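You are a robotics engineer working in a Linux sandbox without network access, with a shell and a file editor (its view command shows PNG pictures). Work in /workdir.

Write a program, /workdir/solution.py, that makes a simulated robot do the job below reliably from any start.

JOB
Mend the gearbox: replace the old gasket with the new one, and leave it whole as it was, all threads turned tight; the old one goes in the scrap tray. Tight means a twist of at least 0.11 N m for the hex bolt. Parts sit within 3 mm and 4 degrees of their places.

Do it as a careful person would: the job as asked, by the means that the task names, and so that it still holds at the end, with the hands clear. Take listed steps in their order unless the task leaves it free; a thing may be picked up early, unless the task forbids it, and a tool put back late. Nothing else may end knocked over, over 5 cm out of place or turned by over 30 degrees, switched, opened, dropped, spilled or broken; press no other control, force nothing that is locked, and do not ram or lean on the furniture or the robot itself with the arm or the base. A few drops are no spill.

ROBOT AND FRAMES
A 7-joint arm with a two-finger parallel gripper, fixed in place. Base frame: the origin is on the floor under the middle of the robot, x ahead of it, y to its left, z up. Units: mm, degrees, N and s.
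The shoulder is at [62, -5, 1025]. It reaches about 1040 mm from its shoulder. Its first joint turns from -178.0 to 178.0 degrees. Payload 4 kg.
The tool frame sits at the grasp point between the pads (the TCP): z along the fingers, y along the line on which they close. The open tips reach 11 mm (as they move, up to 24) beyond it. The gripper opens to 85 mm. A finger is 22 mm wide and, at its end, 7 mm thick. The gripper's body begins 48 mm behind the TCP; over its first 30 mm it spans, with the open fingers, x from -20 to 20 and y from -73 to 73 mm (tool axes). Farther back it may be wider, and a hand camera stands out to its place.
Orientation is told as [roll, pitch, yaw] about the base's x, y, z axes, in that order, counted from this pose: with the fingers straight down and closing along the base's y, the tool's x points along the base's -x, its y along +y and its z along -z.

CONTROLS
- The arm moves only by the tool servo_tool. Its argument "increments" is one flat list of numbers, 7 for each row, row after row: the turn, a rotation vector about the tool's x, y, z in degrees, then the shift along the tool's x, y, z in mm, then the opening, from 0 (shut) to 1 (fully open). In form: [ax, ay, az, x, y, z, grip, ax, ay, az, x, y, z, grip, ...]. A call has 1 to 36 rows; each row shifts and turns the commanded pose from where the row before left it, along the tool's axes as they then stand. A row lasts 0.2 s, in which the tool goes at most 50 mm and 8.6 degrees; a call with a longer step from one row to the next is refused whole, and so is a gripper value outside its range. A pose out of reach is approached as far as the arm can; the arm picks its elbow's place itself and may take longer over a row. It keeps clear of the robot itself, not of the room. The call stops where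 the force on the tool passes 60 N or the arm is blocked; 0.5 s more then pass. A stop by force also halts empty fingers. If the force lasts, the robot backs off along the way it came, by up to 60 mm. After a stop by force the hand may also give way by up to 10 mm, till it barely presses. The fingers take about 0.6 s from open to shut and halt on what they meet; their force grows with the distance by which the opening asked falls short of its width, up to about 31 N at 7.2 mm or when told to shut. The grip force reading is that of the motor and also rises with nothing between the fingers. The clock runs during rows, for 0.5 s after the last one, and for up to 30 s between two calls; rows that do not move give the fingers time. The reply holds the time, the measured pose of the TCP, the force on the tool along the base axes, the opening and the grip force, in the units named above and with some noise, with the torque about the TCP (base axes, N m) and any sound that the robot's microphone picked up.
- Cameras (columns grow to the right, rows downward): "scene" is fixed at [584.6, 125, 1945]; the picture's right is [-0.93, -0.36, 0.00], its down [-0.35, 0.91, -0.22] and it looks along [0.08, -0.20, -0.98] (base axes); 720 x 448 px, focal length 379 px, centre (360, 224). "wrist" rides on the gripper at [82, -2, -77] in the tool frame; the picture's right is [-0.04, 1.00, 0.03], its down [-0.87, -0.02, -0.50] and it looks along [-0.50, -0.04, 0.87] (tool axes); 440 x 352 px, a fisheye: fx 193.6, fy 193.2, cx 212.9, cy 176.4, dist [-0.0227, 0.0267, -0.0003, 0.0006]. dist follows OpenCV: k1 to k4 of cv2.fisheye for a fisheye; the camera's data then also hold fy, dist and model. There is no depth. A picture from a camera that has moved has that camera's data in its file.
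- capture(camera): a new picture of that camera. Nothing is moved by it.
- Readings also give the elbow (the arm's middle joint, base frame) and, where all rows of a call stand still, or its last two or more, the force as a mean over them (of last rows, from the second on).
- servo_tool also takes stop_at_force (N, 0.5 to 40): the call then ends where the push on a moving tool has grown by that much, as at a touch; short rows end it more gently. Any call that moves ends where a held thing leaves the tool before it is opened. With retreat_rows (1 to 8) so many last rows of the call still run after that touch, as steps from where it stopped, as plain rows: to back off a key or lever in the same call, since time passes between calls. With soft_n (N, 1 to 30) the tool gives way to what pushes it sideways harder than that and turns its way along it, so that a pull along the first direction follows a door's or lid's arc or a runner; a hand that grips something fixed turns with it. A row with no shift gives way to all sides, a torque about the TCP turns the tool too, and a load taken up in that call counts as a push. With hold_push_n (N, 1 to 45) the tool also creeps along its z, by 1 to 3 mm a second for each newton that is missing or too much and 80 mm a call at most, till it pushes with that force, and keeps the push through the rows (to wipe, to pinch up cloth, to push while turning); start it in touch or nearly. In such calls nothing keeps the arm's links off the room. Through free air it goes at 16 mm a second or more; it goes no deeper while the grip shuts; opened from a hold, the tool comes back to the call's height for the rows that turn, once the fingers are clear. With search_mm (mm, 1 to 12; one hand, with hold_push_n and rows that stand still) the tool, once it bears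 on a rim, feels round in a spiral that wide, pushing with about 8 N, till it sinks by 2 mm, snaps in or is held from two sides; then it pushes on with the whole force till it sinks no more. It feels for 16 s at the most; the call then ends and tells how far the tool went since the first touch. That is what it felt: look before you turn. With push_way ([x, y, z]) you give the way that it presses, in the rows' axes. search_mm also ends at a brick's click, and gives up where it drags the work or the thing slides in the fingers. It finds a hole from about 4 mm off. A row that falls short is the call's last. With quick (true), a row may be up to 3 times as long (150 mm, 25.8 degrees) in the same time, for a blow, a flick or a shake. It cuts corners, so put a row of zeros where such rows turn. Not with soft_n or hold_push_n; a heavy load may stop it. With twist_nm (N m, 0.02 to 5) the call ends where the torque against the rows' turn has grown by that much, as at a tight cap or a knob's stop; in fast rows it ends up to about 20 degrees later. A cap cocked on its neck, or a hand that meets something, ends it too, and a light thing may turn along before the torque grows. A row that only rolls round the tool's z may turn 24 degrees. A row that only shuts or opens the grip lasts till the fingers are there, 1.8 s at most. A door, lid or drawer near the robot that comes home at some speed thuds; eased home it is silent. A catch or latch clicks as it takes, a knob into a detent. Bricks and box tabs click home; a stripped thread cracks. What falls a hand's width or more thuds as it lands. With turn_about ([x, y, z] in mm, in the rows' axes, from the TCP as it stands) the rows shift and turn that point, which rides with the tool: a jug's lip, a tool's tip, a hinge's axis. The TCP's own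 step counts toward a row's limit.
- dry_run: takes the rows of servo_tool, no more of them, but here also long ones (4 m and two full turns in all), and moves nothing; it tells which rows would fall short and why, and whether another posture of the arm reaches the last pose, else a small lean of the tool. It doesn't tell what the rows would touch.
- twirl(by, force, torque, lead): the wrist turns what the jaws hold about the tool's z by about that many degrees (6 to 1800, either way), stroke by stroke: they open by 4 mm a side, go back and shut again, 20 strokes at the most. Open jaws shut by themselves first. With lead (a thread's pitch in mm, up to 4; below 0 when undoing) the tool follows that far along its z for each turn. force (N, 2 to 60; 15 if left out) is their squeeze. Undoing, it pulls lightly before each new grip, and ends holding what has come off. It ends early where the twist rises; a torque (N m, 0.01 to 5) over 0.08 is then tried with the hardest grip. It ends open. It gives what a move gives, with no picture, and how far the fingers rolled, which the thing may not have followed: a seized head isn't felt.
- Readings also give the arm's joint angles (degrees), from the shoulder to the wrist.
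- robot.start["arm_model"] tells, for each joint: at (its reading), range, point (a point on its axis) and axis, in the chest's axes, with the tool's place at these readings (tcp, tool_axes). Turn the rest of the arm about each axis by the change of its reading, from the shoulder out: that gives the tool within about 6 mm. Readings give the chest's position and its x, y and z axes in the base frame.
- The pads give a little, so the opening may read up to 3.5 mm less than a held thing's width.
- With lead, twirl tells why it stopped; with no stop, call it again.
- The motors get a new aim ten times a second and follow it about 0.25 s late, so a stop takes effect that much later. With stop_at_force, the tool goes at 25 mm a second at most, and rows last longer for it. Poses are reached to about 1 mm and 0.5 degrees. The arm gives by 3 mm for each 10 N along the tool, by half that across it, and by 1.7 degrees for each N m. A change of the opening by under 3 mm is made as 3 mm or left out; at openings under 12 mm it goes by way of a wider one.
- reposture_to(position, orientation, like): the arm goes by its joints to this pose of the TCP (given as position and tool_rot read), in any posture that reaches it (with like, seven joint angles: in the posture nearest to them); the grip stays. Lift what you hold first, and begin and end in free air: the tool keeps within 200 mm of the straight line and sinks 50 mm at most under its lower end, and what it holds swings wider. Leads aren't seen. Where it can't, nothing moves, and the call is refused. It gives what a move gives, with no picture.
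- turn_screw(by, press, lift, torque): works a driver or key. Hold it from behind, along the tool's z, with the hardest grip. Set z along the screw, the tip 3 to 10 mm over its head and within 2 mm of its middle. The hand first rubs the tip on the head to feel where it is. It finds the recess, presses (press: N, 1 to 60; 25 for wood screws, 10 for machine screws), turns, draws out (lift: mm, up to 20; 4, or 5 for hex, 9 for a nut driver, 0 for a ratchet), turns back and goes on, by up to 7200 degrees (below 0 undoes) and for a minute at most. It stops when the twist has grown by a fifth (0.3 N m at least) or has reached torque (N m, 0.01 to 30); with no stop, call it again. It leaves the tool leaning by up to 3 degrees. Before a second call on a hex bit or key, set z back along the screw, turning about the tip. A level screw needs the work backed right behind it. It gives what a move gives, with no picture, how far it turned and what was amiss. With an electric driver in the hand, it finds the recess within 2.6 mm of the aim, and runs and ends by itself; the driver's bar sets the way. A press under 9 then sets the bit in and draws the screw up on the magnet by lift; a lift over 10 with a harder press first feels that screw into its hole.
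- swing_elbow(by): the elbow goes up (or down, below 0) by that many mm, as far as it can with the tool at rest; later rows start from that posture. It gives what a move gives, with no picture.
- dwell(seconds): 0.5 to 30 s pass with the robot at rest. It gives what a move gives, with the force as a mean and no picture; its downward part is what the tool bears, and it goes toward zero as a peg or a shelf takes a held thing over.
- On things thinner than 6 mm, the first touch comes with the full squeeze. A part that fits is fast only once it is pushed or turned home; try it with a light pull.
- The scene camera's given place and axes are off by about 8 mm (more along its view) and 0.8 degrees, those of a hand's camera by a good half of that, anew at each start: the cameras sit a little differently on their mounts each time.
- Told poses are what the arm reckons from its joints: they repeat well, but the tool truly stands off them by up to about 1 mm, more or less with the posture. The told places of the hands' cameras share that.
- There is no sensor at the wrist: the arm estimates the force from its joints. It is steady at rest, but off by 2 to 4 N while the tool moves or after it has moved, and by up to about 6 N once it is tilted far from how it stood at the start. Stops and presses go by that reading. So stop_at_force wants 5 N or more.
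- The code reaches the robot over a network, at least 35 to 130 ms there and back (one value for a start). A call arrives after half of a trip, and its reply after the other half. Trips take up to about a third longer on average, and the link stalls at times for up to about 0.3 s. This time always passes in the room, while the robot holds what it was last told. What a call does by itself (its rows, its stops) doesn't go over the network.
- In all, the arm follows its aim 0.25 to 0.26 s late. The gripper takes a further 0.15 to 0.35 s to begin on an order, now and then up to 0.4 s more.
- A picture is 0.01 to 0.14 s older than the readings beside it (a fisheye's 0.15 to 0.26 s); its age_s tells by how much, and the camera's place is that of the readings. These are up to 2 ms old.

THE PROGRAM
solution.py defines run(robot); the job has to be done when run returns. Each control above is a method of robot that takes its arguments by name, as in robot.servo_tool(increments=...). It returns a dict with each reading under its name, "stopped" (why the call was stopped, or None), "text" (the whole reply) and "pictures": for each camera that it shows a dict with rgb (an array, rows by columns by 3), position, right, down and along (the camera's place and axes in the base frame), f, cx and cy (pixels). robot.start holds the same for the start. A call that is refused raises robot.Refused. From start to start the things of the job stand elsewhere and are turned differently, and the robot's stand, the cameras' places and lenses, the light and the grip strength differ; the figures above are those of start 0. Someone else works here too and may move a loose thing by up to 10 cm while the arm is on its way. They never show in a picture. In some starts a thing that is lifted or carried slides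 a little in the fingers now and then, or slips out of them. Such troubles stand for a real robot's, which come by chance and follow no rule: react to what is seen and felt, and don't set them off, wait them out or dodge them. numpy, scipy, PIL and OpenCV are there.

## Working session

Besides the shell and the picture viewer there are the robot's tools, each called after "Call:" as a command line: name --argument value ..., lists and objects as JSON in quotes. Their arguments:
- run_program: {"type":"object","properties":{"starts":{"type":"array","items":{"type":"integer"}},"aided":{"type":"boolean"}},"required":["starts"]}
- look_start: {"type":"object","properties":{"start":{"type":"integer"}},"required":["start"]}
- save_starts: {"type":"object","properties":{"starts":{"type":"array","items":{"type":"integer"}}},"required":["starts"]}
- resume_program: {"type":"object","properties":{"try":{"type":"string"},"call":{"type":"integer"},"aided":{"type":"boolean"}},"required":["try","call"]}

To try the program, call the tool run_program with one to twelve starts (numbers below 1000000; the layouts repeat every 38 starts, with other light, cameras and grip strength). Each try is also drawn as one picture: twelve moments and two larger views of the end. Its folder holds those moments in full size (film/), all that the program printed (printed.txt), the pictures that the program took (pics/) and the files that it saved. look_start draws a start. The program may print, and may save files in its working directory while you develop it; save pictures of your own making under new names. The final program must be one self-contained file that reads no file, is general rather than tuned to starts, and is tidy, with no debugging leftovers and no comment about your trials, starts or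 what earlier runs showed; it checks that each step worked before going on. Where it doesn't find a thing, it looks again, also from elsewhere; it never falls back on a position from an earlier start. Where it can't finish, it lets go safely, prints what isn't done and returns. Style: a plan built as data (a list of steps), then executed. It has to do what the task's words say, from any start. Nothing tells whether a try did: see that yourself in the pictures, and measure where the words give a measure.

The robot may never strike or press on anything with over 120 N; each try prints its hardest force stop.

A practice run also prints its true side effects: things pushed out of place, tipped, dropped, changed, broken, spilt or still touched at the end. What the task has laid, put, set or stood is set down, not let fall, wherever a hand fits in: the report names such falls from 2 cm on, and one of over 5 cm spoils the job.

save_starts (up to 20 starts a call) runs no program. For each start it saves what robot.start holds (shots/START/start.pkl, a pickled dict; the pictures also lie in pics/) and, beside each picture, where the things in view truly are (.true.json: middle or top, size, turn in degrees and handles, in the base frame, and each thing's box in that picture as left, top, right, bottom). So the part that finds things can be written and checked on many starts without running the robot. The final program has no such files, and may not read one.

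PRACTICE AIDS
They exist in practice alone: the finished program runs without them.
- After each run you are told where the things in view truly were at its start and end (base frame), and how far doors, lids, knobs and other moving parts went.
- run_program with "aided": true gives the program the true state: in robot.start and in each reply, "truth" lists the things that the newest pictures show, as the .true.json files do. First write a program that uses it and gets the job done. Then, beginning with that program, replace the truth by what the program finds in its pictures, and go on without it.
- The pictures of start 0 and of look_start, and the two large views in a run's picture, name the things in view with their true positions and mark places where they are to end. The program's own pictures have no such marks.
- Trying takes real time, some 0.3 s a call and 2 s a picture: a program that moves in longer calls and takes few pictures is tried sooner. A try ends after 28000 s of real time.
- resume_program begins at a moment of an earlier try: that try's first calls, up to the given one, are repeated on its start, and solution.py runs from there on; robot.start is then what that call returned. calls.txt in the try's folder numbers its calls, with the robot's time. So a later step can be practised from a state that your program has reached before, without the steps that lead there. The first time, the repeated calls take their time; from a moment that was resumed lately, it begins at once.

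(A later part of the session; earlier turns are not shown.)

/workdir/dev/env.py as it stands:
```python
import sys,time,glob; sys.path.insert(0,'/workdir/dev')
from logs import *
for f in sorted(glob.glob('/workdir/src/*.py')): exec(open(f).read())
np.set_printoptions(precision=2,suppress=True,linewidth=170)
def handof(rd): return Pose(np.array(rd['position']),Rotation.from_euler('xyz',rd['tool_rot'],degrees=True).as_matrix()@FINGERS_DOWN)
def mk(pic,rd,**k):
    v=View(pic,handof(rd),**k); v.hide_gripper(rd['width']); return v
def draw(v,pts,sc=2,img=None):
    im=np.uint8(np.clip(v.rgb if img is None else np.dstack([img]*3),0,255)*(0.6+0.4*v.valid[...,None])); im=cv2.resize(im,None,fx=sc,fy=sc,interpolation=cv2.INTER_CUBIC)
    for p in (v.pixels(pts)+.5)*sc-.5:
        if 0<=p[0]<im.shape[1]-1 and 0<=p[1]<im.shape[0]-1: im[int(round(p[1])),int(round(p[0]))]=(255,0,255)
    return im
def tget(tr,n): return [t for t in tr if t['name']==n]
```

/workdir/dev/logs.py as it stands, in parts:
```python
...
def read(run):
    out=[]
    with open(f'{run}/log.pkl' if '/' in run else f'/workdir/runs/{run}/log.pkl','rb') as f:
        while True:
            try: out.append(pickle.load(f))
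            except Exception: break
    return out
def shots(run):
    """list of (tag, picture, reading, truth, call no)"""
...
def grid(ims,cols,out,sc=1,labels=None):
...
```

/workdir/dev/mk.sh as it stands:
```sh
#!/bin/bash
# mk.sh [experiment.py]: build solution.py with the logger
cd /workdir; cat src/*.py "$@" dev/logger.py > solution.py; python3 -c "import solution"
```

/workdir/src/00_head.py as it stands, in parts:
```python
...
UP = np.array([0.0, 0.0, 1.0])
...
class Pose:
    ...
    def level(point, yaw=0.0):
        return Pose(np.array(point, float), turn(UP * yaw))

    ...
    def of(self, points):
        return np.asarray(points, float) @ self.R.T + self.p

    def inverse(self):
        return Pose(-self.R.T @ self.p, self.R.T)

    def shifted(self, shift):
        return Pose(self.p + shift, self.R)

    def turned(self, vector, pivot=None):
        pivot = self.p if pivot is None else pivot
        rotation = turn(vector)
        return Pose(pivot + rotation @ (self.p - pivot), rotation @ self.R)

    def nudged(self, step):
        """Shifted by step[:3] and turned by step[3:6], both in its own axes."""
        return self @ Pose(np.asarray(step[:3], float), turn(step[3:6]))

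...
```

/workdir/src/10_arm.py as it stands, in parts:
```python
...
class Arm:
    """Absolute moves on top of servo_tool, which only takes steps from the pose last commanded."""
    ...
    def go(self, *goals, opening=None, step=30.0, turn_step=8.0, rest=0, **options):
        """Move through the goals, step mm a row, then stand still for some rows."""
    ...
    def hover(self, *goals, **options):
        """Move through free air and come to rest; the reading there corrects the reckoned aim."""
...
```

View /workdir/start0/pics/000_scene.png

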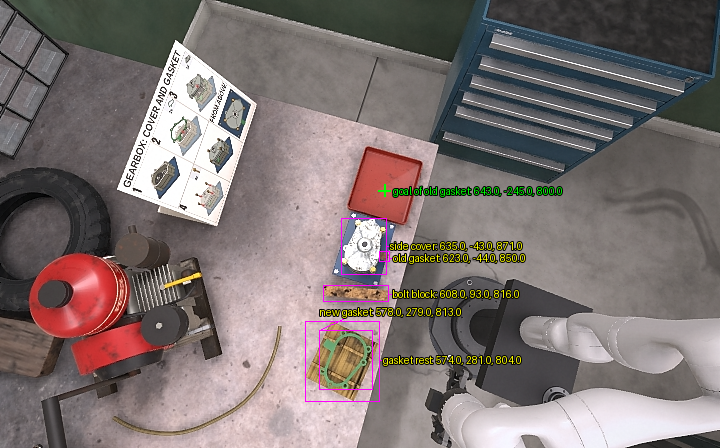

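```bash
cd /workdir && ls shots | head -60 | tr '\n' ' '; python3 - <<'E'
import cv2,numpy as np,glob
im=cv2.imread('shots/0/pics/000_scene.png') if glob.glob('shots/0/pics/000_scene.png') else cv2.imread('start0/pics/000_scene.png')
c=im[30:235,105:265]
c=cv2.resize(c,None,fx=5,fy=5,interpolation=cv2.INTER_CUBIC)
cv2.imwrite('tmp/a.png',cv2.rotate(c,cv2.ROTATE_90_CLOCKWISE))
E
for i in 020 021 022 023 024; do echo == $i; cat runs/${i}_start9/printed.txt | cut -c1-220; done
```

```text
0 1 10 11 114 12 13 14 15 16 17 18 19 2 20 21 22 23 24 25 26 27 28 29 3 30 31 32 33 34 35 36 37 38 39 4 40 5 6 7 76 77 8 9 == 020
start [559.8, -128.2, 910.9] [-0.7, 0.3, 0.7] ([563.0, -134.0, 884.0], [864.0, 904.0]) ([551.0, -134.0, 863.0], [862.0, 864.0]) 
up [559.7, -128.1, 911.3] [-1.0, 0.5, -2.2] ([563.0, -134.0, 885.0], [864.0, 905.0]) ([551.0, -134.0, 863.0], [863.0, 864.0]) 
up [559.9, -128.1, 914.0] [-0.8, 0.5, -3.9] ([563.0, -134.0, 887.0], [867.0, 907.0]) ([551.0, -134.0, 866.0], [865.0, 867.0]) 
up [559.8, -127.8, 916.3] [-1.3, 0.8, -3.5] ([563.0, -134.0, 889.0], [869.0, 910.0]) ([551.0, -134.0, 868.0], [867.0, 869.0]) 
up [560.1, -127.8, 918.2] [-0.9, 0.6, -4.3] ([563.0, -134.0, 891.0], [871.0, 912.0]) ([551.0, -134.0, 870.0], [869.0, 871.0]) 
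up [560.0, -128.1, 920.3] [-1.2, 0.4, -4.0] ([563.0, -134.0, 893.0], [873.0, 914.0]) ([552.0, -134.0, 872.0], [871.0, 873.0]) 
up [560.5, -128.1, 923.4] [-0.7, 0.3, -4.5] ([564.0, -134.0, 896.0], [876.0, 917.0]) ([552.0, -134.0, 875.0], [875.0, 876.0]) 
up [560.1, -128.6, 953.2] [-2.3, 0.8, -4.6] ([564.0, -135.0, 926.0], [906.0, 947.0]) ([552.0, -134.0, 905.0], [904.0, 906.0]) 
== 021
plain [559.8, -128.3, 914.9] [-0.8, 0.4, -3.7] ([563.0, -135.0, 888.0], [867.0, 908.0]) ([551.0, -134.0, 867.0], [866.0, 868.0]) 
again [560.3, -128.3, 915.7] [-2.2, 1.3, -3.0] ([564.0, -135.0, 889.0], [868.0, 909.0]) ([552.0, -134.0, 868.0], [867.0, 868.0]) 
pressed [560.1, -128.5, 915.1] [-1.1, 1.1, -2.9] ([563.0, -135.0, 888.0], [868.0, 909.0]) ([552.0, -134.0, 867.0], [866.0, 868.0]) 
twisted [560.0, -128.3, 915.8] [0.0, -0.7, -4.3] ([563.0, -135.0, 889.0], [868.0, 909.0]) ([551.0, -134.0, 868.0], [867.0, 869.0]) 
 side [560.2, -128.7, 911.1] [-3.7, -0.4, -2.7] ([564.0, -135.0, 884.0], [864.0, 905.0]) ([552.0, -135.0, 863.0], [862.0, 864.0]) 
slid [2, 0, 0] [560.2, -128.3, 915.5] [-0.6, -1.2, -4.5] ([564.0, -135.0, 888.0], [868.0, 909.0]) ([552.0, -134.0, 867.0], [867.0, 868.0]) 
 side [559.3, -128.4, 911.3] [2.0, -2.0, -4.1] ([563.0, -135.0, 884.0], [864.0, 905.0]) ([551.0, -134.0, 863.0], [862.0, 865.0]) 
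slid [-2, 0, 0] [559.6, -128.1, 915.8] [-0.9, -0.8, -4.0] ([563.0, -135.0, 889.0], [868.0, 909.0]) ([551.0, -134.0, 868.0], [867.0, 868.0]) 
 side [560.0, -128.0, 911.3] [-1.3, -2.5, -2.5] ([563.0, -135.0, 884.0], [864.0, 905.0]) ([551.0, -134.0, 863.0], [862.0, 864.0]) 
slid [0, 2, 0] [560.1, -128.0, 916.2] [-1.9, -0.1, -3.9] ([563.0, -134.0, 889.0], [869.0, 910.0]) ([552.0, -134.0, 868.0], [867.0, 869.0]) 
 side [559.6, -128.5, 911.0] [-1.5, 3.0, -4.0] ([563.0, -135.0, 884.0], [864.0, 905.0]) ([551.0, -134.0, 863.0], [862.0, 864.0]) 
slid [0, -2, 0] [559.9, -128.7, 915.7] [-1.2, 0.1, -4.7] ([563.0, -135.0, 889.0], [868.0, 909.0]) ([551.0, -135.0, 868.0], [867.0, 869.0]) 
high [560.0, -128.3, 961.8] [-0.8, 0.9, -3.6] ([563.0, -135.0, 935.0], [914.0, 955.0]) ([552.0, -134.0, 914.0], [913.0, 915.0]) 
wait [560.0, -128.3, 961.8] [-0.8, 0.9, -3.6] ([563.0, -135.0, 935.0], [914.0, 955.0]) ([552.0, -134.0, 914.0], [913.0, 915.0]) 
== 022
regrip [559.7, -128.2, 914.8] [-1.1, 0.2, -3.0] ([563.0, -135.0, 888.0], [868.0, 908.0]) ([551.0, -134.0, 867.0], [866.0, 868.0]) 
rub [4, 0, 0] [560.8, -128.7, 913.8] [-5.6, 0.0, -4.4] ([564.0, -135.0, 887.0], [866.0, 908.0]) ([552.0, -134.0, 866.0], [864.0, 868.0]) 
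rub [-4, 0, 0] [559.6, -128.2, 918.7] [0.0, 0.0, -4.9] ([563.0, -134.0, 892.0], [871.0, 913.0]) ([552.0, -134.0, 871.0], [869.0, 873.0]) 
rub [0, 4, 0] [559.3, -125.7, 915.5] [-0.4, -2.6, -4.0] ([563.0, -133.0, 889.0], [864.0, 914.0]) ([551.0, -134.0, 868.0], [862.0, 873.0]) 
rub [0, -4, 0] [559.6, -130.0, 915.4] [-0.3, 2.8, -4.4] ([563.0, -136.0, 888.0], [865.0, 912.0]) ([551.0, -135.0, 867.0], [863.0, 871.0]) 
twist [559.8, -128.5, 915.0] [-1.0, -0.5, -5.9] ([563.0, -135.0, 888.0], [866.0, 909.0]) ([551.0, -135.0, 867.0], [865.0, 869.0]) 
over [714.6, 12.8, 866.9] [0.1, 0.4, -4.4] ([718.0, 6.0, 840.0], [819.0, 861.0]) ([706.0, 7.0, 819.0], [818.0, 820.0]) 
down [713.9, 12.5, 857.1] [0.0, 1.2, -2.1] ([717.0, 6.0, 830.0], [810.0, 851.0]) ([706.0, 7.0, 809.0], [809.0, 810.0]) 
slid [729.3, 13.1, 857.3] [-1.6, -0.2, -3.5] ([733.0, 6.0, 830.0], [810.0, 851.0]) ([721.0, 7.0, 809.0], [809.0, 810.0]) 
up [728.9, 12.9, 867.5] [-1.0, -0.3, -4.1] ([732.0, 6.0, 841.0], [820.0, 861.0]) ([721.0, 7.0, 820.0], [819.0, 820.0]) 
== 023
up [560.0, -128.5, 971.4] [-1.1, 1.0, -0.4] 67.6 ([563.0, -135.0, 884.0], 0) ([551.0, -134.0, 863.0], 0)  
near [491.7, -117.5, 883.1] [-0.1, 0.7, -0.1] 35.5 ([563.0, -135.0, 884.0], 0) ([551.0, -134.0, 863.0], 0)  
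after near [559.8, -128.1, 915.0] [-0.4, 0.0, -4.4] 40.9 ([563.0, -134.0, 888.0], 0) ([551.0, -134.0, 867.0], 0)  
pinch [492.6, -117.7, 883.4] [-0.9, -0.9, 1.5] 22.8 ([563.0, -135.0, 884.0], 0) ([552.0, -135.0, 863.0], 0)  
after pinch [560.9, -128.6, 917.3] [-1.1, 0.7, -4.0] 40.9 ([564.0, -134.0, 890.0], 0) ([552.0, -134.0, 869.0], 0)  
press [491.8, -117.5, 887.3] [-0.1, 1.6, 1.0] 0.0 ([563.0, -135.0, 884.0], 0) ([551.0, -134.0, 863.0], 0)  stopped in row 13: the force on the tool changed b
after press [559.5, -127.6, 912.4] [-2.1, 1.7, -6.3] 40.9 ([563.0, -134.0, 887.0], 2) ([551.0, -134.0, 866.0], 2)  
== 024
over [670.0, -148.4, 913.6] [-1.6, 0.6, -2.9] ([673.0, -155.0, 887.0], 0) ([661.0, -155.0, 866.0], 0)  
down [670.2, -148.6, 912.8] [-1.4, 0.8, -3.3] ([673.0, -155.0, 886.0], 0) ([661.0, -155.0, 865.0], 0)  
down [669.9, -148.7, 910.7] [-1.4, 0.5, -2.7] ([673.0, -155.0, 884.0], 0) ([661.0, -155.0, 863.0], 0)  
down [670.0, -148.8, 910.5] [-0.8, 0.4, -0.6] ([673.0, -155.0, 884.0], 0) ([661.0, -155.0, 863.0], 0)  
down [669.7, -148.7, 910.2] [0.1, 0.3, 2.5] ([673.0, -155.0, 883.0], 1) ([661.0, -155.0, 862.0], 1)  
down [669.8, -148.7, 910.0] [0.4, 0.2, 5.3] ([673.0, -155.0, 883.0], 1) ([661.0, -155.0, 862.0], 1)  
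down [669.0, -148.9, 907.5] [-1.6, 0.6, 3.7] ([672.0, -155.0, 881.0], 3) ([659.0, -153.0, 857.0], 6)  
down [669.1, -148.9, 907.4] [-1.5, 0.7, 5.4] ([672.0, -155.0, 881.0], 3) ([659.0, -153.0, 857.0], 6)  
down [669.1, -148.8, 907.4] [-1.1, -0.2, 7.8] ([672.0, -155.0, 881.0], 3) ([659.0, -153.0, 857.0], 6)  
down [669.3, -149.1, 907.0] [-1.6, 0.5, 9.1] ([672.0, -155.0, 880.0], 4) ([659.0, -153.0, 857.0], 7)  
up [669.3, -148.3, 930.5] [-0.6, -0.2, -3.4] ([673.0, -154.0, 904.0], 4) ([659.0, -151.0, 867.0], 16)  
```

View /workdir/tmp/a.png

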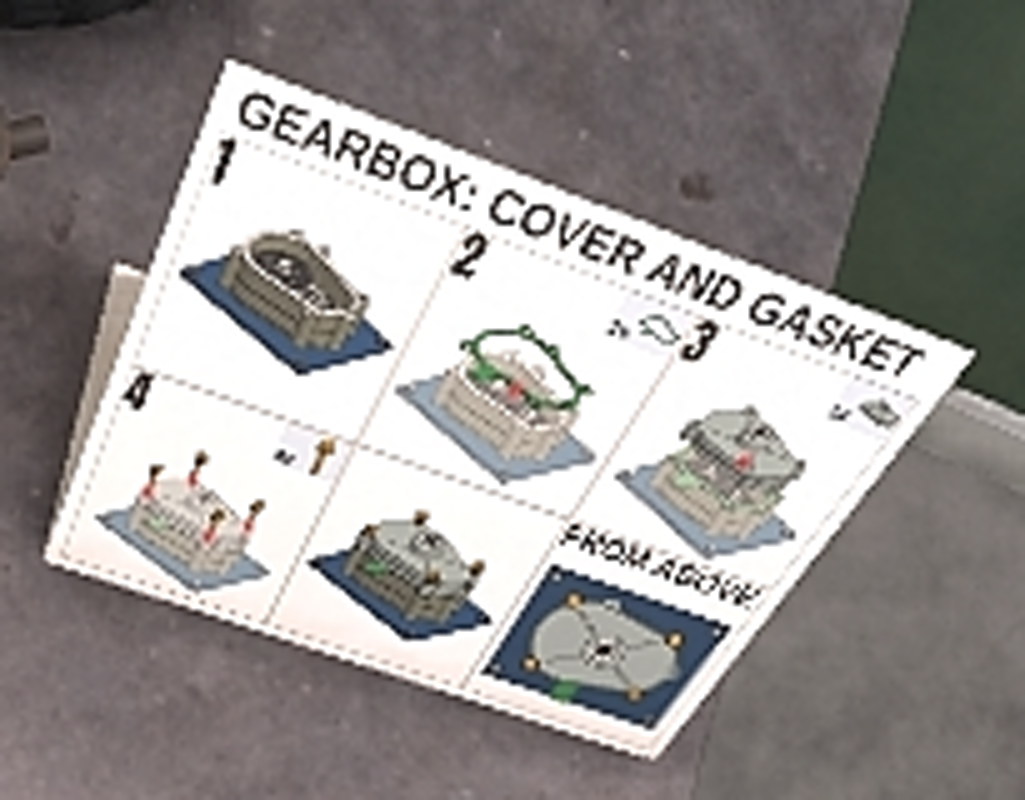

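```bash
cd /workdir && cat runs/024_start9/solution.py | sed -n '/^def run(robot):/,$p' | sed -n '18,40p'; python3 - <<'E'
exec(open('/workdir/dev/env.py').read())
S=shots('024_start9')
print(len(S))
grid([S[i][1]['rgb'] for i in (0,1,7,len(S)-1)],2,'tmp/a.png',1.6)
for i in (0,1,7,len(S)-1):
    print([t for t in S[i][3] if t['name'] in ('old gasket','side cover')])
E
ls runs/024_start9/film
```

```text
    def say(tag):
        robot.capture(camera='wrist'); r=arm.reading; print(tag,r['position'],r['contact_force'],*[(robot.truth[n][0]['centre'],robot.truth[n][0]['tilt']) for n in('side cover','old gasket')],r.get('sound',''),(r['stopped'] or '')[:50])
    arm.go(h.shifted(UP*16),step=4); g=h.shifted([110,0,0]); arm.hover(g.shifted(UP*16),step=15); arm.hover(g.shifted([0,-20,16]),step=15); arm.hover(g.shifted([0,-20,3]),step=3); say('over')
    for k in range(9): arm.hover(arm.aim.shifted(-UP*1.5)); say('down')
    arm.hover(arm.aim.shifted(UP*30),step=3); say('up')


# ---- development wrapper
import pickle as _pk, time as _tm
class _Log:
    def __init__(s,robot):
        s._r=robot; s.start=dict(robot.start); s.Refused=robot.Refused; s.f=open('log.pkl','wb'); s.truth={}; s.n=0
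        if 'arm_model' not in s.start:
            s.start.update(robot.dwell(seconds=0.5)); s.start['pictures']=robot.capture(camera='wrist')['pictures']; s.n=2
            s.start['arm_model']=dict(point=[[62,-5,0],[62,-5,0],[0,0,0],[62,-5,420.9],[0,0,0],[62,-5,735.3]],tcp=[62,-5,735.3+309.5])
        _pk.dump(('start',{},s.start),s.f); s._t(s.start)
    def _t(s,r):
        d={}
        for t in r.get('truth',[]): d.setdefault(t['name'],[]).append(t)
        s.truth.update(d)
    def __getattr__(s,name):
        fn=getattr(s._r,name)
        def call(**kw):
11
[{'name': 'side cover', 'centre': [673.0, -155.0, 887.0], 'size': [160.0, 108.0, 41.0], 'yaw': -91.0, 'tilt': 0, 'foot_top_z': [867.0, 907.0]}, {'name': 'old gasket', 'centre': [661.0, -155.0, 866.0], 'size': [160.0, 132.0, 2.0], 'yaw': -91.0, 'tilt': 0, 'foot_top_z': [865.0, 867.0]}]
[{'name': 'side cover', 'centre': [673.0, -155.0, 886.0], 'size': [160.0, 108.0, 41.0], 'yaw': -91.0, 'tilt': 0, 'foot_top_z': [865.0, 906.0]}, {'name': 'old gasket', 'centre': [661.0, -155.0, 865.0], 'size': [160.0, 132.0, 2.0], 'yaw': -91.0, 'tilt': 0, 'foot_top_z': [864.0, 866.0]}]
[{'name': 'side cover', 'centre': [672.0, -155.0, 881.0], 'size': [160.0, 108.0, 41.0], 'yaw': -91.0, 'tilt': 3, 'foot_top_z': [855.0, 906.0]}, {'name': 'old gasket', 'centre': [659.0, -153.0, 857.0], 'size': [160.0, 132.0, 2.0], 'yaw': -91.0, 'tilt': 6, 'foot_top_z': [846.0, 868.0]}]
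[{'name': 'side cover', 'centre': [673.0, -154.0, 904.0], 'size': [160.0, 108.0, 41.0], 'yaw': -91.0, 'tilt': 4, 'foot_top_z': [878.0, 930.0]}, {'name': 'old gasket', 'centre': [659.0, -151.0, 867.0], 'size': [160.0, 132.0, 2.0], 'yaw': -92.0, 'tilt': 16, 'foot_top_z': [839.0, 896.0]}]
00_531s.png
01_531s.png
02_531s.png
03_531s.png
04_531s.png
05_531s.png
06_556s.png
07_556s.png
08_556s.png
09_556s.png
10_556s.png
11_556s.png
```

View /workdir/tmp/a.png

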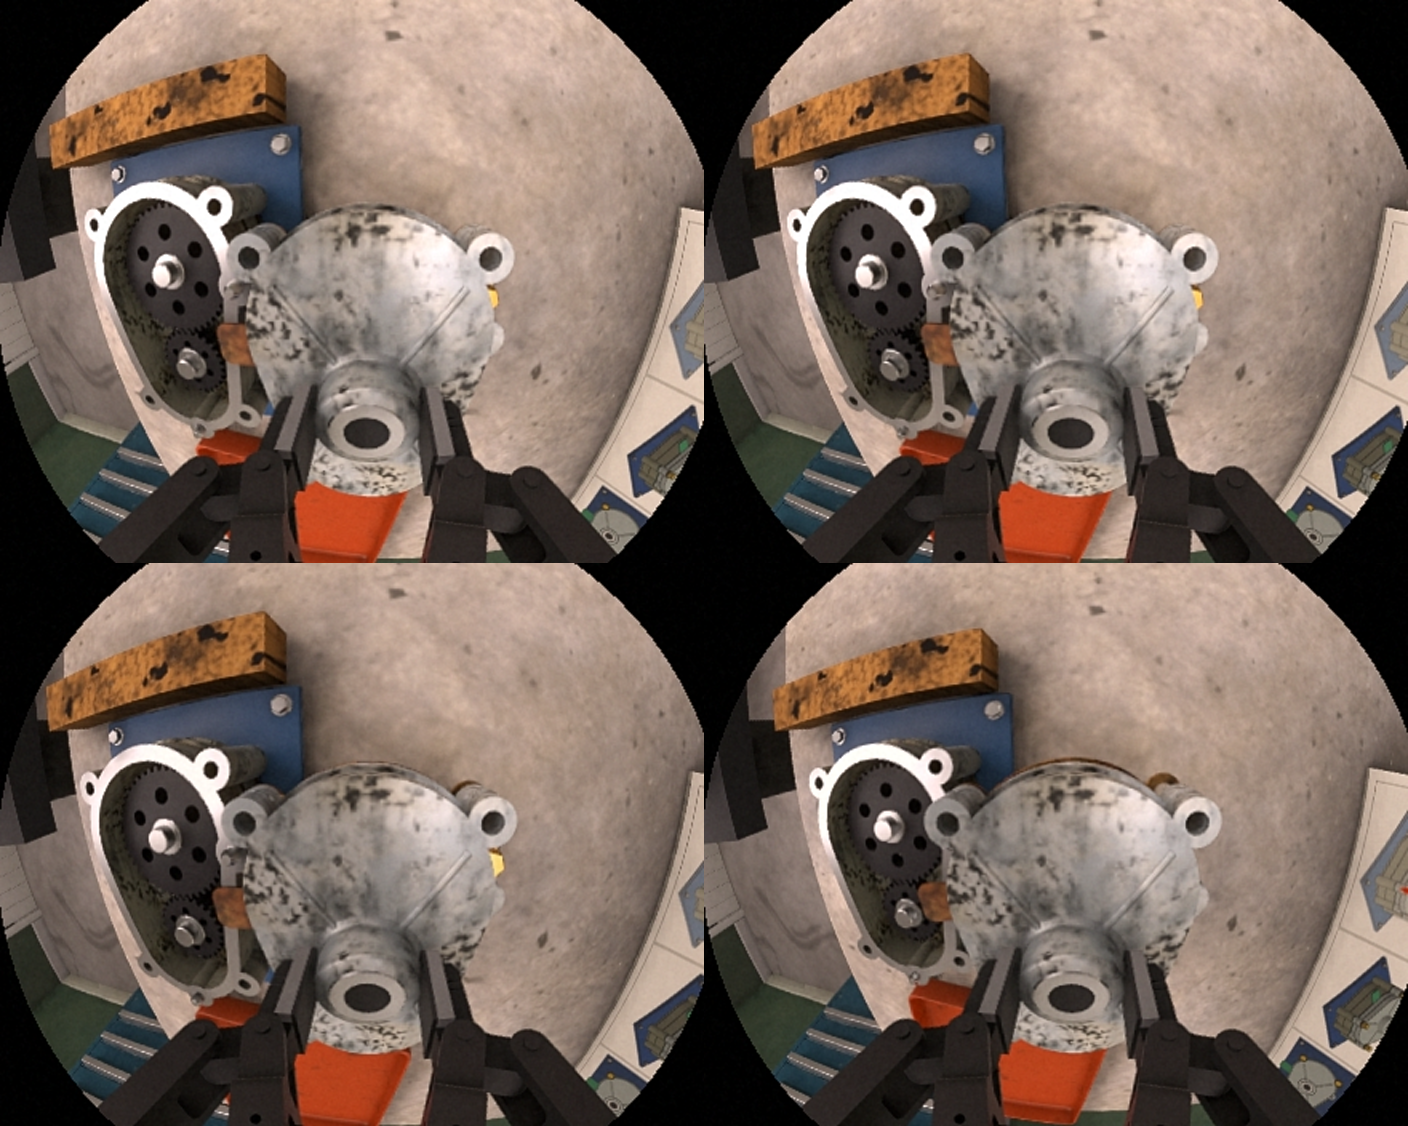

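View /workdir/runs/024_start9/film.png

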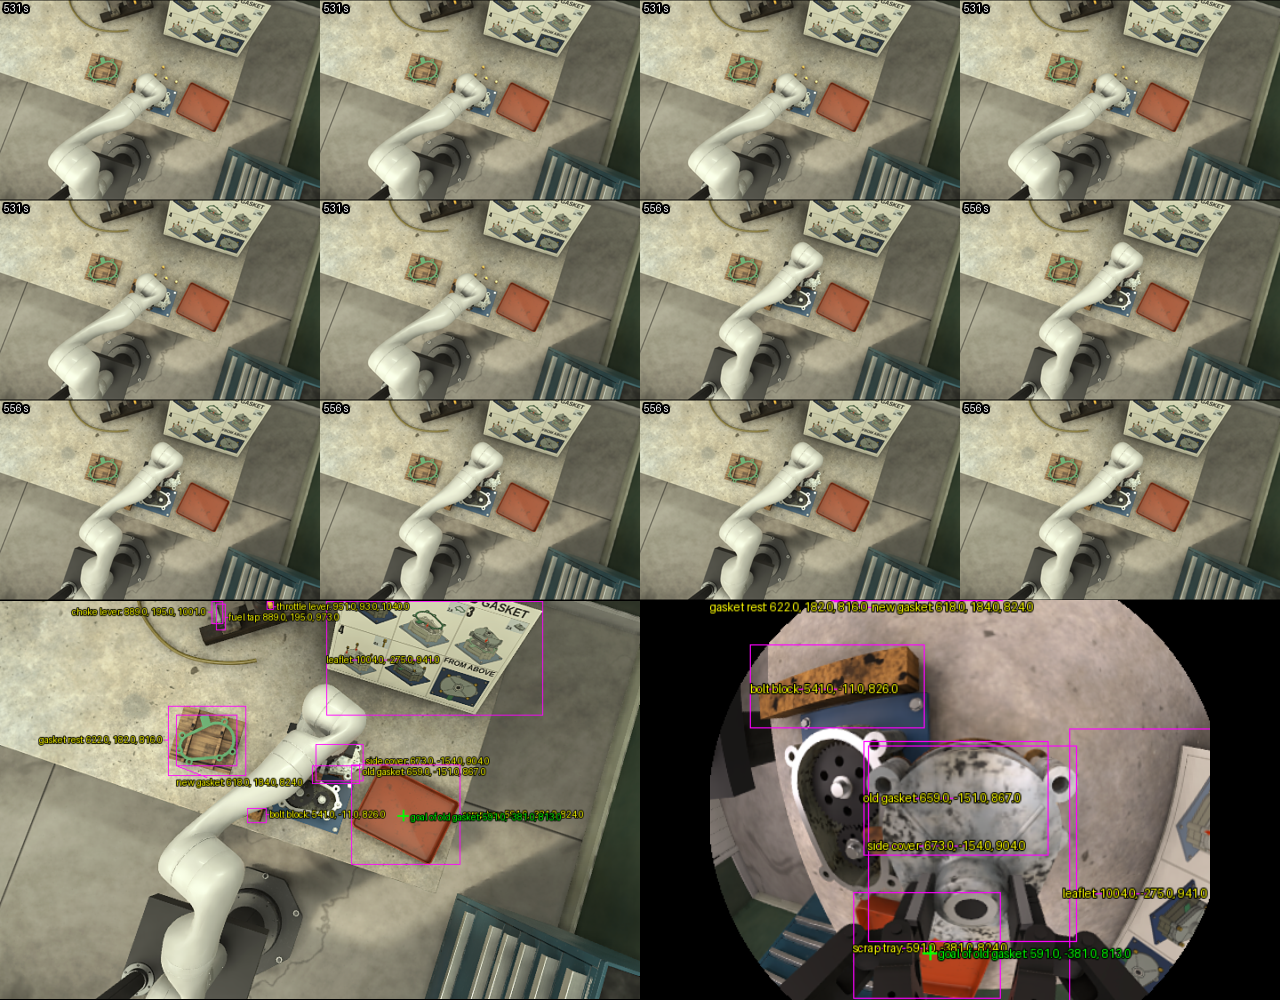

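```bash
cd /workdir && cat > dev/ex16.py <<'E'
def run(robot):
    arm=Arm(robot); arm.opening=0; h=arm.pose
    def say(tag):
        robot.capture(camera='wrist'); r=arm.reading; print(tag,r['position'],r['contact_force'],*[(robot.truth[n][0]['centre'],robot.truth[n][0]['yaw'],robot.truth[n][0]['tilt'],robot.truth[n][0]['foot_top_z']) for n in('side cover','old gasket')],r.get('sound',''),(r['stopped'] or '')[:50])
    arm.go(h.shifted(UP*16),step=4); g=h.shifted([110,0,0]); arm.hover(g.shifted(UP*16),step=15); arm.hover(g.shifted([0,-20,16]),step=15); arm.hover(g.shifted([0,-20,3]),step=3); say('over')
    for k in range(9): arm.hover(arm.aim.shifted(-UP*1.5))
    say('down')
    for k in range(6): arm.hover(arm.aim.shifted(UP*(10 if k<4 else 40)),step=3); say('up')
    robot.capture(camera='scene')
E
dev/mk.sh dev/ex16.py; sed -n 140,160p runs/010_start0/calls.txt | cut -c1-260; python3 - <<'E'
exec(open('/workdir/dev/env.py').read())
for run in ('009_start0','010_start0'):
  n=0
  print(run)
  for name,kw,r in read(run):
    if name in('mark','note','start'):
        if name=='mark' and n<20: print('  ',r)
        continue
    n+=1
    if n<20:
        if name=='capture': print(n,[(t['name'],t['centre'],t['tilt']) for t in r['truth'] if t['name'] in('side cover','old gasket')])
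        else: print(n,name,np.array(kw.get('increments',[0]*7)).reshape(-1,7).sum(0),len(kw.get('increments',[]))//7,r['position'],r['tool_rot'],r['contact_force'],r['ft_torque'],r['width'],r['stopped'])
E
```

```text
140 523.6 s servo_tool
141 525.9 s servo_tool
142 527.0 s servo_tool
143 527.1 s capture
144 527.9 s servo_tool
145 528.6 s servo_tool
146 529.4 s servo_tool
147 530.2 s servo_tool
148 531.0 s servo_tool
149 531.7 s servo_tool
150 531.8 s capture
151 533.2 s servo_tool
152 533.2 s capture
009_start0Traceback (most recent call last):
  File "<stdin>", line 5, in <module>
  File "/workdir/dev/logs.py", line 4, in read
    with open(f'{run}/log.pkl' if '/' in run else f'/workdir/runs/{run}/log.pkl','rb') as f:
         ~~~~^^^^^^^^^^^^^^^^^^^^^^^^^^^^^^^^^^^^^^^^^^^^^^^^^^^^^^^^^^^^^^^^^^^^^^^^^
FileNotFoundError: [Errno 2] No such file or directory: '/workdir/runs/009_start0/log.pkl'
```

Call:
resume_program --try "019_start9" --call 168 --aided true

```text
start 9: the program ran to its end; ended at 568 s after 28 calls; force stops 0; side effects: gc cover is still touched; picture: runs/026_start9/film.png
truly, at the start (base frame, mm): new gasket middle [618.0, 184.0, 824.0], turned 123.0 degrees; side cover middle [563.0, -135.0, 884.0], turned -91.0 degrees; hex bolt middle [603.0, -71.0, 877.0], turned -151.0 degrees; hex bolt middle [519.0, -70.0, 876.0], turned -91.0 degrees; hex bolt middle [596.0, -189.0, 878.0], turned -17.0 degrees; hex bolt middle [522.0, -188.0, 878.0], turned -10.0 degrees; old gasket middle [551.0, -134.0, 863.0], turned -91.0 degrees; scrap top [591.0, -381.0, 813.0], turned -99.0 degrees; scrap tray middle [591.0, -381.0, 824.0], turned -99.0 degrees; bolt block middle [541.0, -11.0, 826.0], turned 89.0 degrees
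truly, at the end (base frame, mm): new gasket middle [618.0, 184.0, 824.0], turned 123.0 degrees; side cover middle [673.0, -155.0, 993.0], turned -91.0 degrees; old gasket middle [656.0, -145.0, 853.0], turned -95.0 degrees; scrap top [591.0, -381.0, 813.0], turned -99.0 degrees; bolt block middle [541.0, -11.0, 826.0], turned 89.0 degrees; scrap tray middle [591.0, -381.0, 824.0], turned -99.0 degrees; throttle lever middle [951.0, 93.0, 1040.0], turned to 0.0 degrees (shut 0.0, open 30.0); leaflet middle [1004.0, -275.0, 941.0], turned -90.0 degrees; gasket rest middle [622.0, 182.0, 816.0], turned -88.0 degrees; choke lever middle [889.0, 195.0, 1001.0], turned to -0.0 degrees (shut 0.0, open 45.0); fuel tap middle [889.0, 195.0, 973.0], turned to 0.1 degrees (shut 0.0, open 60.0)
truly, parts that move: throttle lever turns from 0 (shut) to 30 (open) degrees: 0 at the start, 0 to 0 on the way, 0 at the end; fuel tap turns from 0 (shut) to 60 (open) degrees: 0.1 at the start, 0.1 to 0.1 on the way, 0.1 at the end; choke lever turns from 0 (shut) to 45 (open) degrees: -0 at the start, -0 to -0 on the way, -0 at the end
over [670.0, -148.4, 913.6] [-1.6, 0.6, -2.9] ([673.0, -155.0, 887.0], -91.0, 0, [867.0, 907.0]) ([661.0, -155.0, 866.0], -91.0, 0, [865.0, 867.0])  
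down [669.1, -148.6, 907.3] [-1.9, -0.4, 9.6] ([672.0, -155.0, 880.0], -91.0, 4, [854.0, 907.0]) ([659.0, -153.0, 857.0], -91.0, 7, [845.0, 869.0])  
up [670.0, -148.6, 910.4] [-1.4, 0.6, -3.3] ([673.0, -154.0, 884.0], -91.0, 4, [858.0, 910.0]) ([661.0, -153.0, 858.0], -91.0, 8, [845.0, 872.0])  
up [669.4, -148.4, 920.1] [-0.7, -0.2, -3.2] ([673.0, -154.0, 893.0], -91.0, 4, [867.0, 919.0]) ([660.0, -152.0, 862.0], -91.0, 12, [841.0, 883.0])  
up [669.8, -148.2, 929.9] [-1.8, -0.1, -4.7] ([673.0, -154.0, 903.0], -91.0, 4, [877.0, 929.0]) ([659.0, -150.0, 865.0], -92.0, 16, [835.0, 895.0])  
up [670.0, -148.2, 940.4] [-1.9, 0.4, -4.2] ([673.0, -154.0, 914.0], -91.0, 4, [888.0, 939.0]) ([656.0, -145.0, 853.0], -95.0, 27, [808.0, 898.0])  
up [670.1, -148.2, 980.2] [0.8, 0.1, -4.3] ([673.0, -154.0, 953.0], -91.0, 3, [927.0, 979.0]) ([656.0, -145.0, 853.0], -95.0, 27, [808.0, 898.0])  
up [670.2, -148.4, 1019.9] [-0.6, 0.7, -5.2] ([673.0, -155.0, 993.0], -91.0, 3, [967.0, 1019.0]) ([656.0, -145.0, 853.0], -95.0, 27, [808.0, 898.0])
```

```bash
cd /workdir && sed -n '/^def run/,$p' runs/010_start0/solution.py | cut -c1-260; tail -12 runs/010_start0/printed.txt | cut -c1-260; echo; sed -n '/^def run/,$p' runs/009_start0/solution.py | tail -14 | cut -c1-260; tail -12 runs/009_start0/printed.txt | cut -c1-260
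```

```text
def run(robot):
    a=Arm(robot); a.note('z',robot.dwell(seconds=0.5)); a.grip=.3
    R=rot(0,0,155)
    for i,(x,y) in enumerate([(668,24),(585,17),(673,-93),(599.5,-99)]):
        a.move([x,y,945],R,grip=.3)
        a.move([x,y,905],R,step=15)
        a.setgrip(0)
        a.move([x,y,960],R,step=15)
        q=[600+30*i,-245+40*(i%2)]
        a.move([*q,960],R)
        a.move([*q,870],R)
        a.move([*q,850],R,step=2,stop_at_force=5)
        a.setgrip(.3)
        a.move([*q,945],R)
    show(a.cap('b'))
    R=rot(0,0,185)
    a.move([633,-37,945],R,grip=.8)
    a.move([633,-37,900],R,step=10)
    a.setgrip(0); show(a.cap('c0'),['side cover','old gasket'])
    for k in range(6):
        a.note('up',robot.servo_tool(increments=[0,0,0,0,0,-2,0]))
    show(a.cap('c1'),['side cover','old gasket'])
    a.move([633,-37,950],R,step=10); show(a.cap('c2'),['side cover','old gasket'])
     old gasket [623.0, -44.0, 850.0] -85.0 0 [849.0, 851.0]
up t 527.9 p [633.8, -37.7, 901.0] r [0.0, 0.3, -175.0] F [2.5, -2.2, -4.1] T [-0.18, 0.04, 0.07] w 40.0 gf 31.1  
up t 528.6 p [633.0, -37.5, 902.4] r [-0.2, 0.3, -175.1] F [1.6, -1.7, -5.9] T [-0.03, 0.11, -0.04] w 40.0 gf 30.8  
up t 529.4 p [633.3, -36.0, 906.2] r [-0.1, 0.3, -175.1] F [1.2, 0.8, -4.6] T [-0.36, 0.2, -0.24] w 40.0 gf 30.1  
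up t 530.2 p [633.2, -36.2, 907.2] r [-0.3, 0.2, -175.1] F [0.9, 1.8, -5.2] T [-0.12, 0.18, -0.18] w 40.0 gf 30.4  
up t 531.0 p [633.1, -36.2, 909.5] r [-0.3, 0.3, -175.2] F [0.8, 1.8, -5.2] T [-0.23, 0.1, -0.21] w 40.0 gf 31.1  
up t 531.7 p [633.2, -36.0, 911.9] r [-0.3, 0.3, -175.2] F [1.6, 0.7, -5.3] T [-0.14, 0.3, -0.16] w 40.0 gf 30.9  
     side cover [634.0, -41.0, 883.0] -85.0 1 [862.0, 903.0]
     old gasket [623.0, -44.0, 850.0] -85.0 0 [849.0, 851.0]
move t 533.2 p [632.7, -37.2, 951.0] r [-0.1, -0.3, -175.2] F [0.2, -0.1, -4.3] T [0.03, 0.01, -0.12] w 40.0 gf 30.9  
     side cover [634.0, -42.0, 921.0] -85.0 0 [900.0, 942.0]
     old gasket [623.0, -44.0, 850.0] -85.0 0 [849.0, 851.0]

    a.setgrip(0); show(a.cap('c0'))
    a.move([633,-37,915],R,step=3); show(a.cap('c1'))
    a.move([633,-37,950],R,step=10); show(a.cap('c2'))
    a.move([765,-37,950],R,step=20)
    a.move([765,-37,870],R,step=20); show(a.cap('c3'))
    a.move([765,-37,835],R,step=2,stop_at_force=8); show(a.cap('c4'))
    a.setgrip(.8)
    a.move([765,-37,950],R,step=20); show(a.cap('c5'))
    a.setgrip(1)
    c=[635,-43,850]
    look(a,'h0',c,180,25,170)
    look(a,'h1',c,180,-15,150)
    a.move([570,-30,920],R,grip=.45)
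    show(a.cap('h2'),['old gasket'])
     side cover [765.0, -42.0, 821.0] -85.0 4 [797.0, 846.0]
     hex bolt [798.0, 24.0, 817.0] 154.0 0 [796.0, 838.0]
     hex bolt [715.0, 17.0, 817.0] -24.0 3 [796.0, 838.0]
     hex bolt [802.0, -93.0, 817.0] 152.0 0 [796.0, 838.0]
     hex bolt [729.0, -99.0, 817.0] -30.0 0 [796.0, 838.0]
grip t 501.0 p [763.1, -36.9, 930.8] r [0.2, 0.2, -174.8] F [1.1, 1.2, -0.7] T [-0.28, 0.17, -0.12] w 85.2 gf 0.1 q [-2.9, 72.3, 10.0, 1.1, -9.8, 106.3, 8.4]   []
move t 504.8 p [574.3, -50.1, 914.1] r [0.1, 24.9, -180.0] F [0.1, 2.2, -1.9] T [-0.46, -0.15, -0.22] w 85.2 gf 0.0 q [-2.1, 22.4, 7.3, 111.7, -16.5, 22.1, 22.3]   []
grip t 506.4 p [573.6, -50.7, 915.2] r [0.1, 24.9, 180.0] F [0.7, 1.2, -2.0] T [-0.26, -0.18, -0.15] w 85.2 gf 0.1 q [-2.1, 22.3, 7.3, 111.8, -16.5, 22.2, 22.3]   []
move t 508.3 p [618.5, -50.6, 922.5] r [-0.2, -15.2, 179.9] F [-0.8, 1.9, -1.1] T [-0.24, 0.06, -0.03] w 85.2 gf 0.1 q [-1.9, 52.2, 7.7, 49.1, -4.3, 94.1, 7.5]   []
grip t 509.1 p [618.6, -50.3, 922.2] r [-0.2, -15.1, 179.9] F [-0.4, 1.6, -0.5] T [-0.21, 0.06, -0.03] w 85.2 gf 0.1 q [-1.9, 52.2, 7.7, 49.2, -4.4, 93.9, 7.6]   []
move t 510.8 p [570.4, -30.0, 920.2] r [0.1, 0.1, -174.8] F [0.8, 2.3, -0.9] T [-0.28, 0.28, -0.1] w 38.8 gf 0.1 q [0.0, 33.4, 5.7, 84.4, -3.4, 62.3, 11.5]   []
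     old gasket [752.0, -43.0, 801.0] -85.0 4 [795.0, 807.0]
```

```bash
cd /workdir && cat > dev/ex17.py <<'E'
def run(robot):
    arm=Arm(robot); arm.opening=0; h=arm.pose
    def say(tag):
        robot.capture(camera='wrist'); r=arm.reading; print(tag,np.round(r['position']-h.p,1),r['contact_force'],*[([int(x) for x in robot.truth[n][0]['centre']],int(robot.truth[n][0]['yaw']),robot.truth[n][0]['tilt']) for n in('side cover','old gasket')],r.get('sound',''),(r['stopped'] or '')[:50])
    for d in ([3.5,0,0],[-3.5,0,0]):
        arm.go(h.shifted(UP*2),step=1); arm.go(h.shifted(UP*2+d),step=1); say('pre')
        for k in range(3,12): arm.go(h.shifted(UP*k+d),step=1); say('up%d'%k)
        if robot.truth['side cover'][0]['centre'][2]-robot.truth['old gasket'][0]['centre'][2]>24: break
        arm.hover(h.shifted(UP*12)); arm.go(h,step=1.5)
E
dev/mk.sh dev/ex17.py
```

```text
(no output)
```

Call:
resume_program --try "019_start9" --call 168 --aided true

```text
start 9: the program ran to its end; ended at 562 s after 46 calls; force stops 0; side effects: gc cover is still touched; picture: runs/027_start9/film.png
truly, at the start (base frame, mm): new gasket middle [618.0, 184.0, 824.0], turned 123.0 degrees; side cover middle [563.0, -135.0, 884.0], turned -91.0 degrees; hex bolt middle [603.0, -71.0, 877.0], turned -151.0 degrees; hex bolt middle [519.0, -70.0, 876.0], turned -91.0 degrees; hex bolt middle [596.0, -189.0, 878.0], turned -17.0 degrees; hex bolt middle [522.0, -188.0, 878.0], turned -10.0 degrees; old gasket middle [551.0, -134.0, 863.0], turned -91.0 degrees; scrap top [591.0, -381.0, 813.0], turned -99.0 degrees; scrap tray middle [591.0, -381.0, 824.0], turned -99.0 degrees; bolt block middle [541.0, -11.0, 826.0], turned 89.0 degrees
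truly, at the end (base frame, mm): new gasket middle [618.0, 184.0, 824.0], turned 123.0 degrees; side cover middle [563.0, -134.0, 885.0], turned -91.0 degrees; hex bolt middle [677.0, -97.0, 830.0], turned -14.0 degrees; hex bolt middle [728.0, -122.0, 830.0], turned 46.0 degrees; hex bolt middle [674.0, -210.0, 830.0], turned 165.0 degrees; hex bolt middle [677.0, -154.0, 830.0], turned 166.0 degrees; old gasket middle [552.0, -134.0, 864.0], turned -91.0 degrees; scrap top [591.0, -381.0, 813.0], turned -99.0 degrees; bolt block middle [541.0, -11.0, 826.0], turned 89.0 degrees; scrap tray middle [591.0, -381.0, 824.0], turned -99.0 degrees; gasket rest middle [622.0, 182.0, 816.0], turned -88.0 degrees
pre [ 0.8 -0.5  1. ] [-6.6, 1.3, -1.0] ([564, -135, 885], -91, 1) ([552, -134, 864], -91, 1)  
up3 [ 0.9 -0.5  1.1] [-6.4, 1.6, -2.2] ([564, -135, 885], -91, 1) ([552, -134, 864], -91, 1)  
up4 [ 1.  -0.5  1.2] [-6.1, 1.6, -3.8] ([564, -135, 885], -91, 1) ([552, -134, 864], -91, 1)  
up5 [ 1.1 -0.4  2.2] [-5.8, 1.2, -4.3] ([564, -135, 886], -91, 1) ([552, -134, 865], -91, 1)  
up6 [ 1.1 -0.5  2.6] [-6.1, 1.2, -4.8] ([564, -135, 887], -91, 1) ([552, -134, 866], -91, 1)  
up7 [ 1.  -0.2  3.2] [-5.8, 1.1, -4.8] ([564, -135, 887], -91, 1) ([552, -135, 866], -91, 1)  
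up8 [ 1.1 -0.4  4.5] [-5.8, 1.1, -4.7] ([564, -135, 888], -91, 1) ([552, -135, 868], -91, 1)  
up9 [ 1.4 -0.5  6. ] [-6.3, 1.0, -4.2] ([564, -135, 890], -91, 1) ([552, -135, 869], -91, 1)  
up10 [ 4.3 -0.5  8.7] [-1.8, 1.4, -3.4] ([567, -135, 893], -91, 0) ([556, -135, 872], -91, 0)  
up11 [ 4.4 -0.5 10. ] [-1.4, 0.7, -3.4] ([568, -135, 894], -91, 0) ([556, -135, 873], -91, 0)  
pre [-0.7  0.1  2.4] [2.4, -0.3, -5.0] ([563, -134, 886], -91, 0) ([551, -134, 865], -91, 0)  
up3 [-0.8  0.1  3.2] [2.8, -0.8, -5.4] ([563, -134, 887], -91, 0) ([551, -134, 866], -91, 0)  
up4 [-1.   0.3  4.6] [1.7, -1.5, -4.8] ([562, -134, 889], -91, 0) ([551, -134, 867], -91, 0)  
up5 [-1.4  0.1  6.2] [0.5, 0.4, -3.4] ([562, -134, 890], -91, 0) ([550, -134, 869], -91, 0)  
up6 [-1.6  0.1  6.4] [0.8, 0.6, -3.2] ([562, -134, 891], -91, 0) ([550, -134, 869], -91, 0)  
up7 [-2.4  0.7  7.4] [-0.1, 0.7, -3.7] ([561, -134, 892], -91, 0) ([549, -134, 870], -91, 0)  
up8 [-3.3  0.3  7.8] [-1.6, -0.5, -3.4] ([560, -134, 892], -91, 0) ([548, -134, 871], -91, 0)  
up9 [-3.1  0.4  8.6] [-1.7, -0.5, -4.2] ([560, -134, 893], -91, 0) ([548, -134, 872], -91, 0)  
up10 [-3.   0.1 10. ] [-1.8, 0.0, -4.5] ([560, -134, 894], -91, 0) ([548, -134, 873], -91, 0)  
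up11 [-3.   0.4 10.9] [-1.8, 0.1, -4.6] ([560, -134, 895], -91, 0) ([548, -134, 874], -91, 0)
```

```bash
cd /workdir && cat > dev/ex18.py <<'E'
def run(robot):
    arm=Arm(robot); arm.opening=0; h=arm.pose; s=160/155.8
    def say(tag):
        robot.capture(camera='wrist'); r=arm.reading; print(tag,np.round(r['position']-arm.aim.p,1),r['contact_force'],*[([int(x) for x in robot.truth[n][0]['centre']],int(robot.truth[n][0]['yaw']),robot.truth[n][0]['tilt']) for n in('side cover','old gasket')],r.get('sound',''),(r['stopped'] or '')[:50])
    C=Pose.level([563,-135,863.7],-91).nudged([-5.75*s,-3.2*s,0,0,0,0]); inh=C.inverse()@h
    T=Pose.level([597,-378,813+1.5],-99); tip=T.of(s*np.array([-9.7,-72.9,-1.5])); u=T.R[:,0]
    arm.go(h.shifted(UP*16),step=4); arm.go(h.shifted(UP*50))
    g=T.turned(u*8,tip)@inh
    arm.hover(g.shifted(UP*90)); arm.hover(g.shifted(UP*8),step=10); say('over')
    for k in (0,3,6,9,12): arm.go(g.shifted(-UP*k),step=1.5); say('down%d'%k)
    arm.go(g,step=1.5); say('back')
    for k in (5,10,20,30,40,50,70): arm.go(g.shifted(UP*k),step=3); say('up%d'%k)
E
dev/mk.sh dev/ex18.py
```

```text
(no output)
```

Call:
resume_program --try "019_start9" --call 168 --aided true

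```text
start 9: the program ran to its end; ended at 558 s after 31 calls; force stops 0; side effects: gc cover is still touched; picture: runs/028_start9/film.png
truly, at the start (base frame, mm): new gasket middle [618.0, 184.0, 824.0], turned 123.0 degrees; side cover middle [563.0, -135.0, 884.0], turned -91.0 degrees; hex bolt middle [603.0, -71.0, 877.0], turned -151.0 degrees; hex bolt middle [519.0, -70.0, 876.0], turned -91.0 degrees; hex bolt middle [596.0, -189.0, 878.0], turned -17.0 degrees; hex bolt middle [522.0, -188.0, 878.0], turned -10.0 degrees; old gasket middle [551.0, -134.0, 863.0], turned -91.0 degrees; scrap top [591.0, -381.0, 813.0], turned -99.0 degrees; scrap tray middle [591.0, -381.0, 824.0], turned -99.0 degrees; bolt block middle [541.0, -11.0, 826.0], turned 89.0 degrees
truly, at the end (base frame, mm): new gasket middle [618.0, 184.0, 824.0], turned 123.0 degrees; side cover middle [596.0, -384.0, 915.0], turned -99.0 degrees; hex bolt middle [677.0, -97.0, 830.0], turned -14.0 degrees; hex bolt middle [728.0, -122.0, 830.0], turned 46.0 degrees; hex bolt middle [674.0, -210.0, 830.0], turned 165.0 degrees; hex bolt middle [677.0, -154.0, 830.0], turned 166.0 degrees; old gasket middle [587.0, -379.0, 813.0], turned -99.0 degrees; scrap tray middle [591.0, -381.0, 824.0], turned -99.0 degrees; bolt block middle [541.0, -11.0, 826.0], turned 89.0 degrees; leaflet middle [1004.0, -275.0, 941.0], turned -90.0 degrees
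over [ 0.3  0.4 -0.3] [-1.3, 0.2, -3.1] ([596, -383, 853], -99, 8) ([587, -382, 831], -99, 8)  
down0 [ 0.2 -0.3 -1. ] [-1.8, 0.4, -3.1] ([596, -384, 845], -99, 8) ([587, -382, 822], -99, 8)  
down3 [-0.1 -0.9  1.7] [-1.3, -0.3, 0.3] ([596, -384, 845], -100, 8) ([587, -383, 822], -100, 8)  
down6 [ 0.2 -0.6  4.4] [-0.1, 0.0, 4.6] ([596, -384, 844], -99, 7) ([587, -382, 822], -99, 7)  
down9 [0.1 0.3 3.4] [-0.4, 0.4, 3.4] ([596, -383, 840], -99, 7) ([587, -382, 813], -99, 0)  
down12 [0.2 0.3 6.3] [-0.8, 1.1, 6.3] ([596, -383, 840], -99, 7) ([587, -382, 813], -99, 0)  
back [ 0.2 -0.3 -0. ] [-0.6, 1.6, -4.7] ([596, -384, 846], -99, 7) ([587, -382, 817], -99, 3)  
up5 [ 0.2 -0.4 -0.3] [-1.2, 1.4, -4.1] ([596, -384, 851], -99, 7) ([587, -382, 818], -100, 4)  
up10 [-0.1  0.1 -0.6] [-0.7, 0.5, -4.2] ([596, -384, 855], -99, 7) ([587, -381, 821], -99, 5)  
up20 [ 0.2 -0.1  0.1] [-1.3, 0.8, -4.2] ([596, -384, 866], -99, 7) ([587, -381, 826], -100, 9)  
up30 [0.4 0.2 0.1] [-1.2, 2.0, -4.4] ([596, -383, 876], -99, 7) ([587, -379, 813], -99, 0)  
up40 [-0.1  0.2  0.4] [-2.1, 1.1, -4.6] ([596, -383, 886], -99, 7) ([587, -379, 813], -99, 0)  
up50 [ 0.3  0.4 -0.4] [-2.6, 0.6, -4.4] ([596, -383, 895], -99, 7) ([587, -379, 813], -99, 0)  
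up70 [ 0.3 -0.2 -0.5] [-1.4, 0.4, -5.3] ([596, -384, 915], -99, 7) ([587, -379, 813], -99, 0)
```

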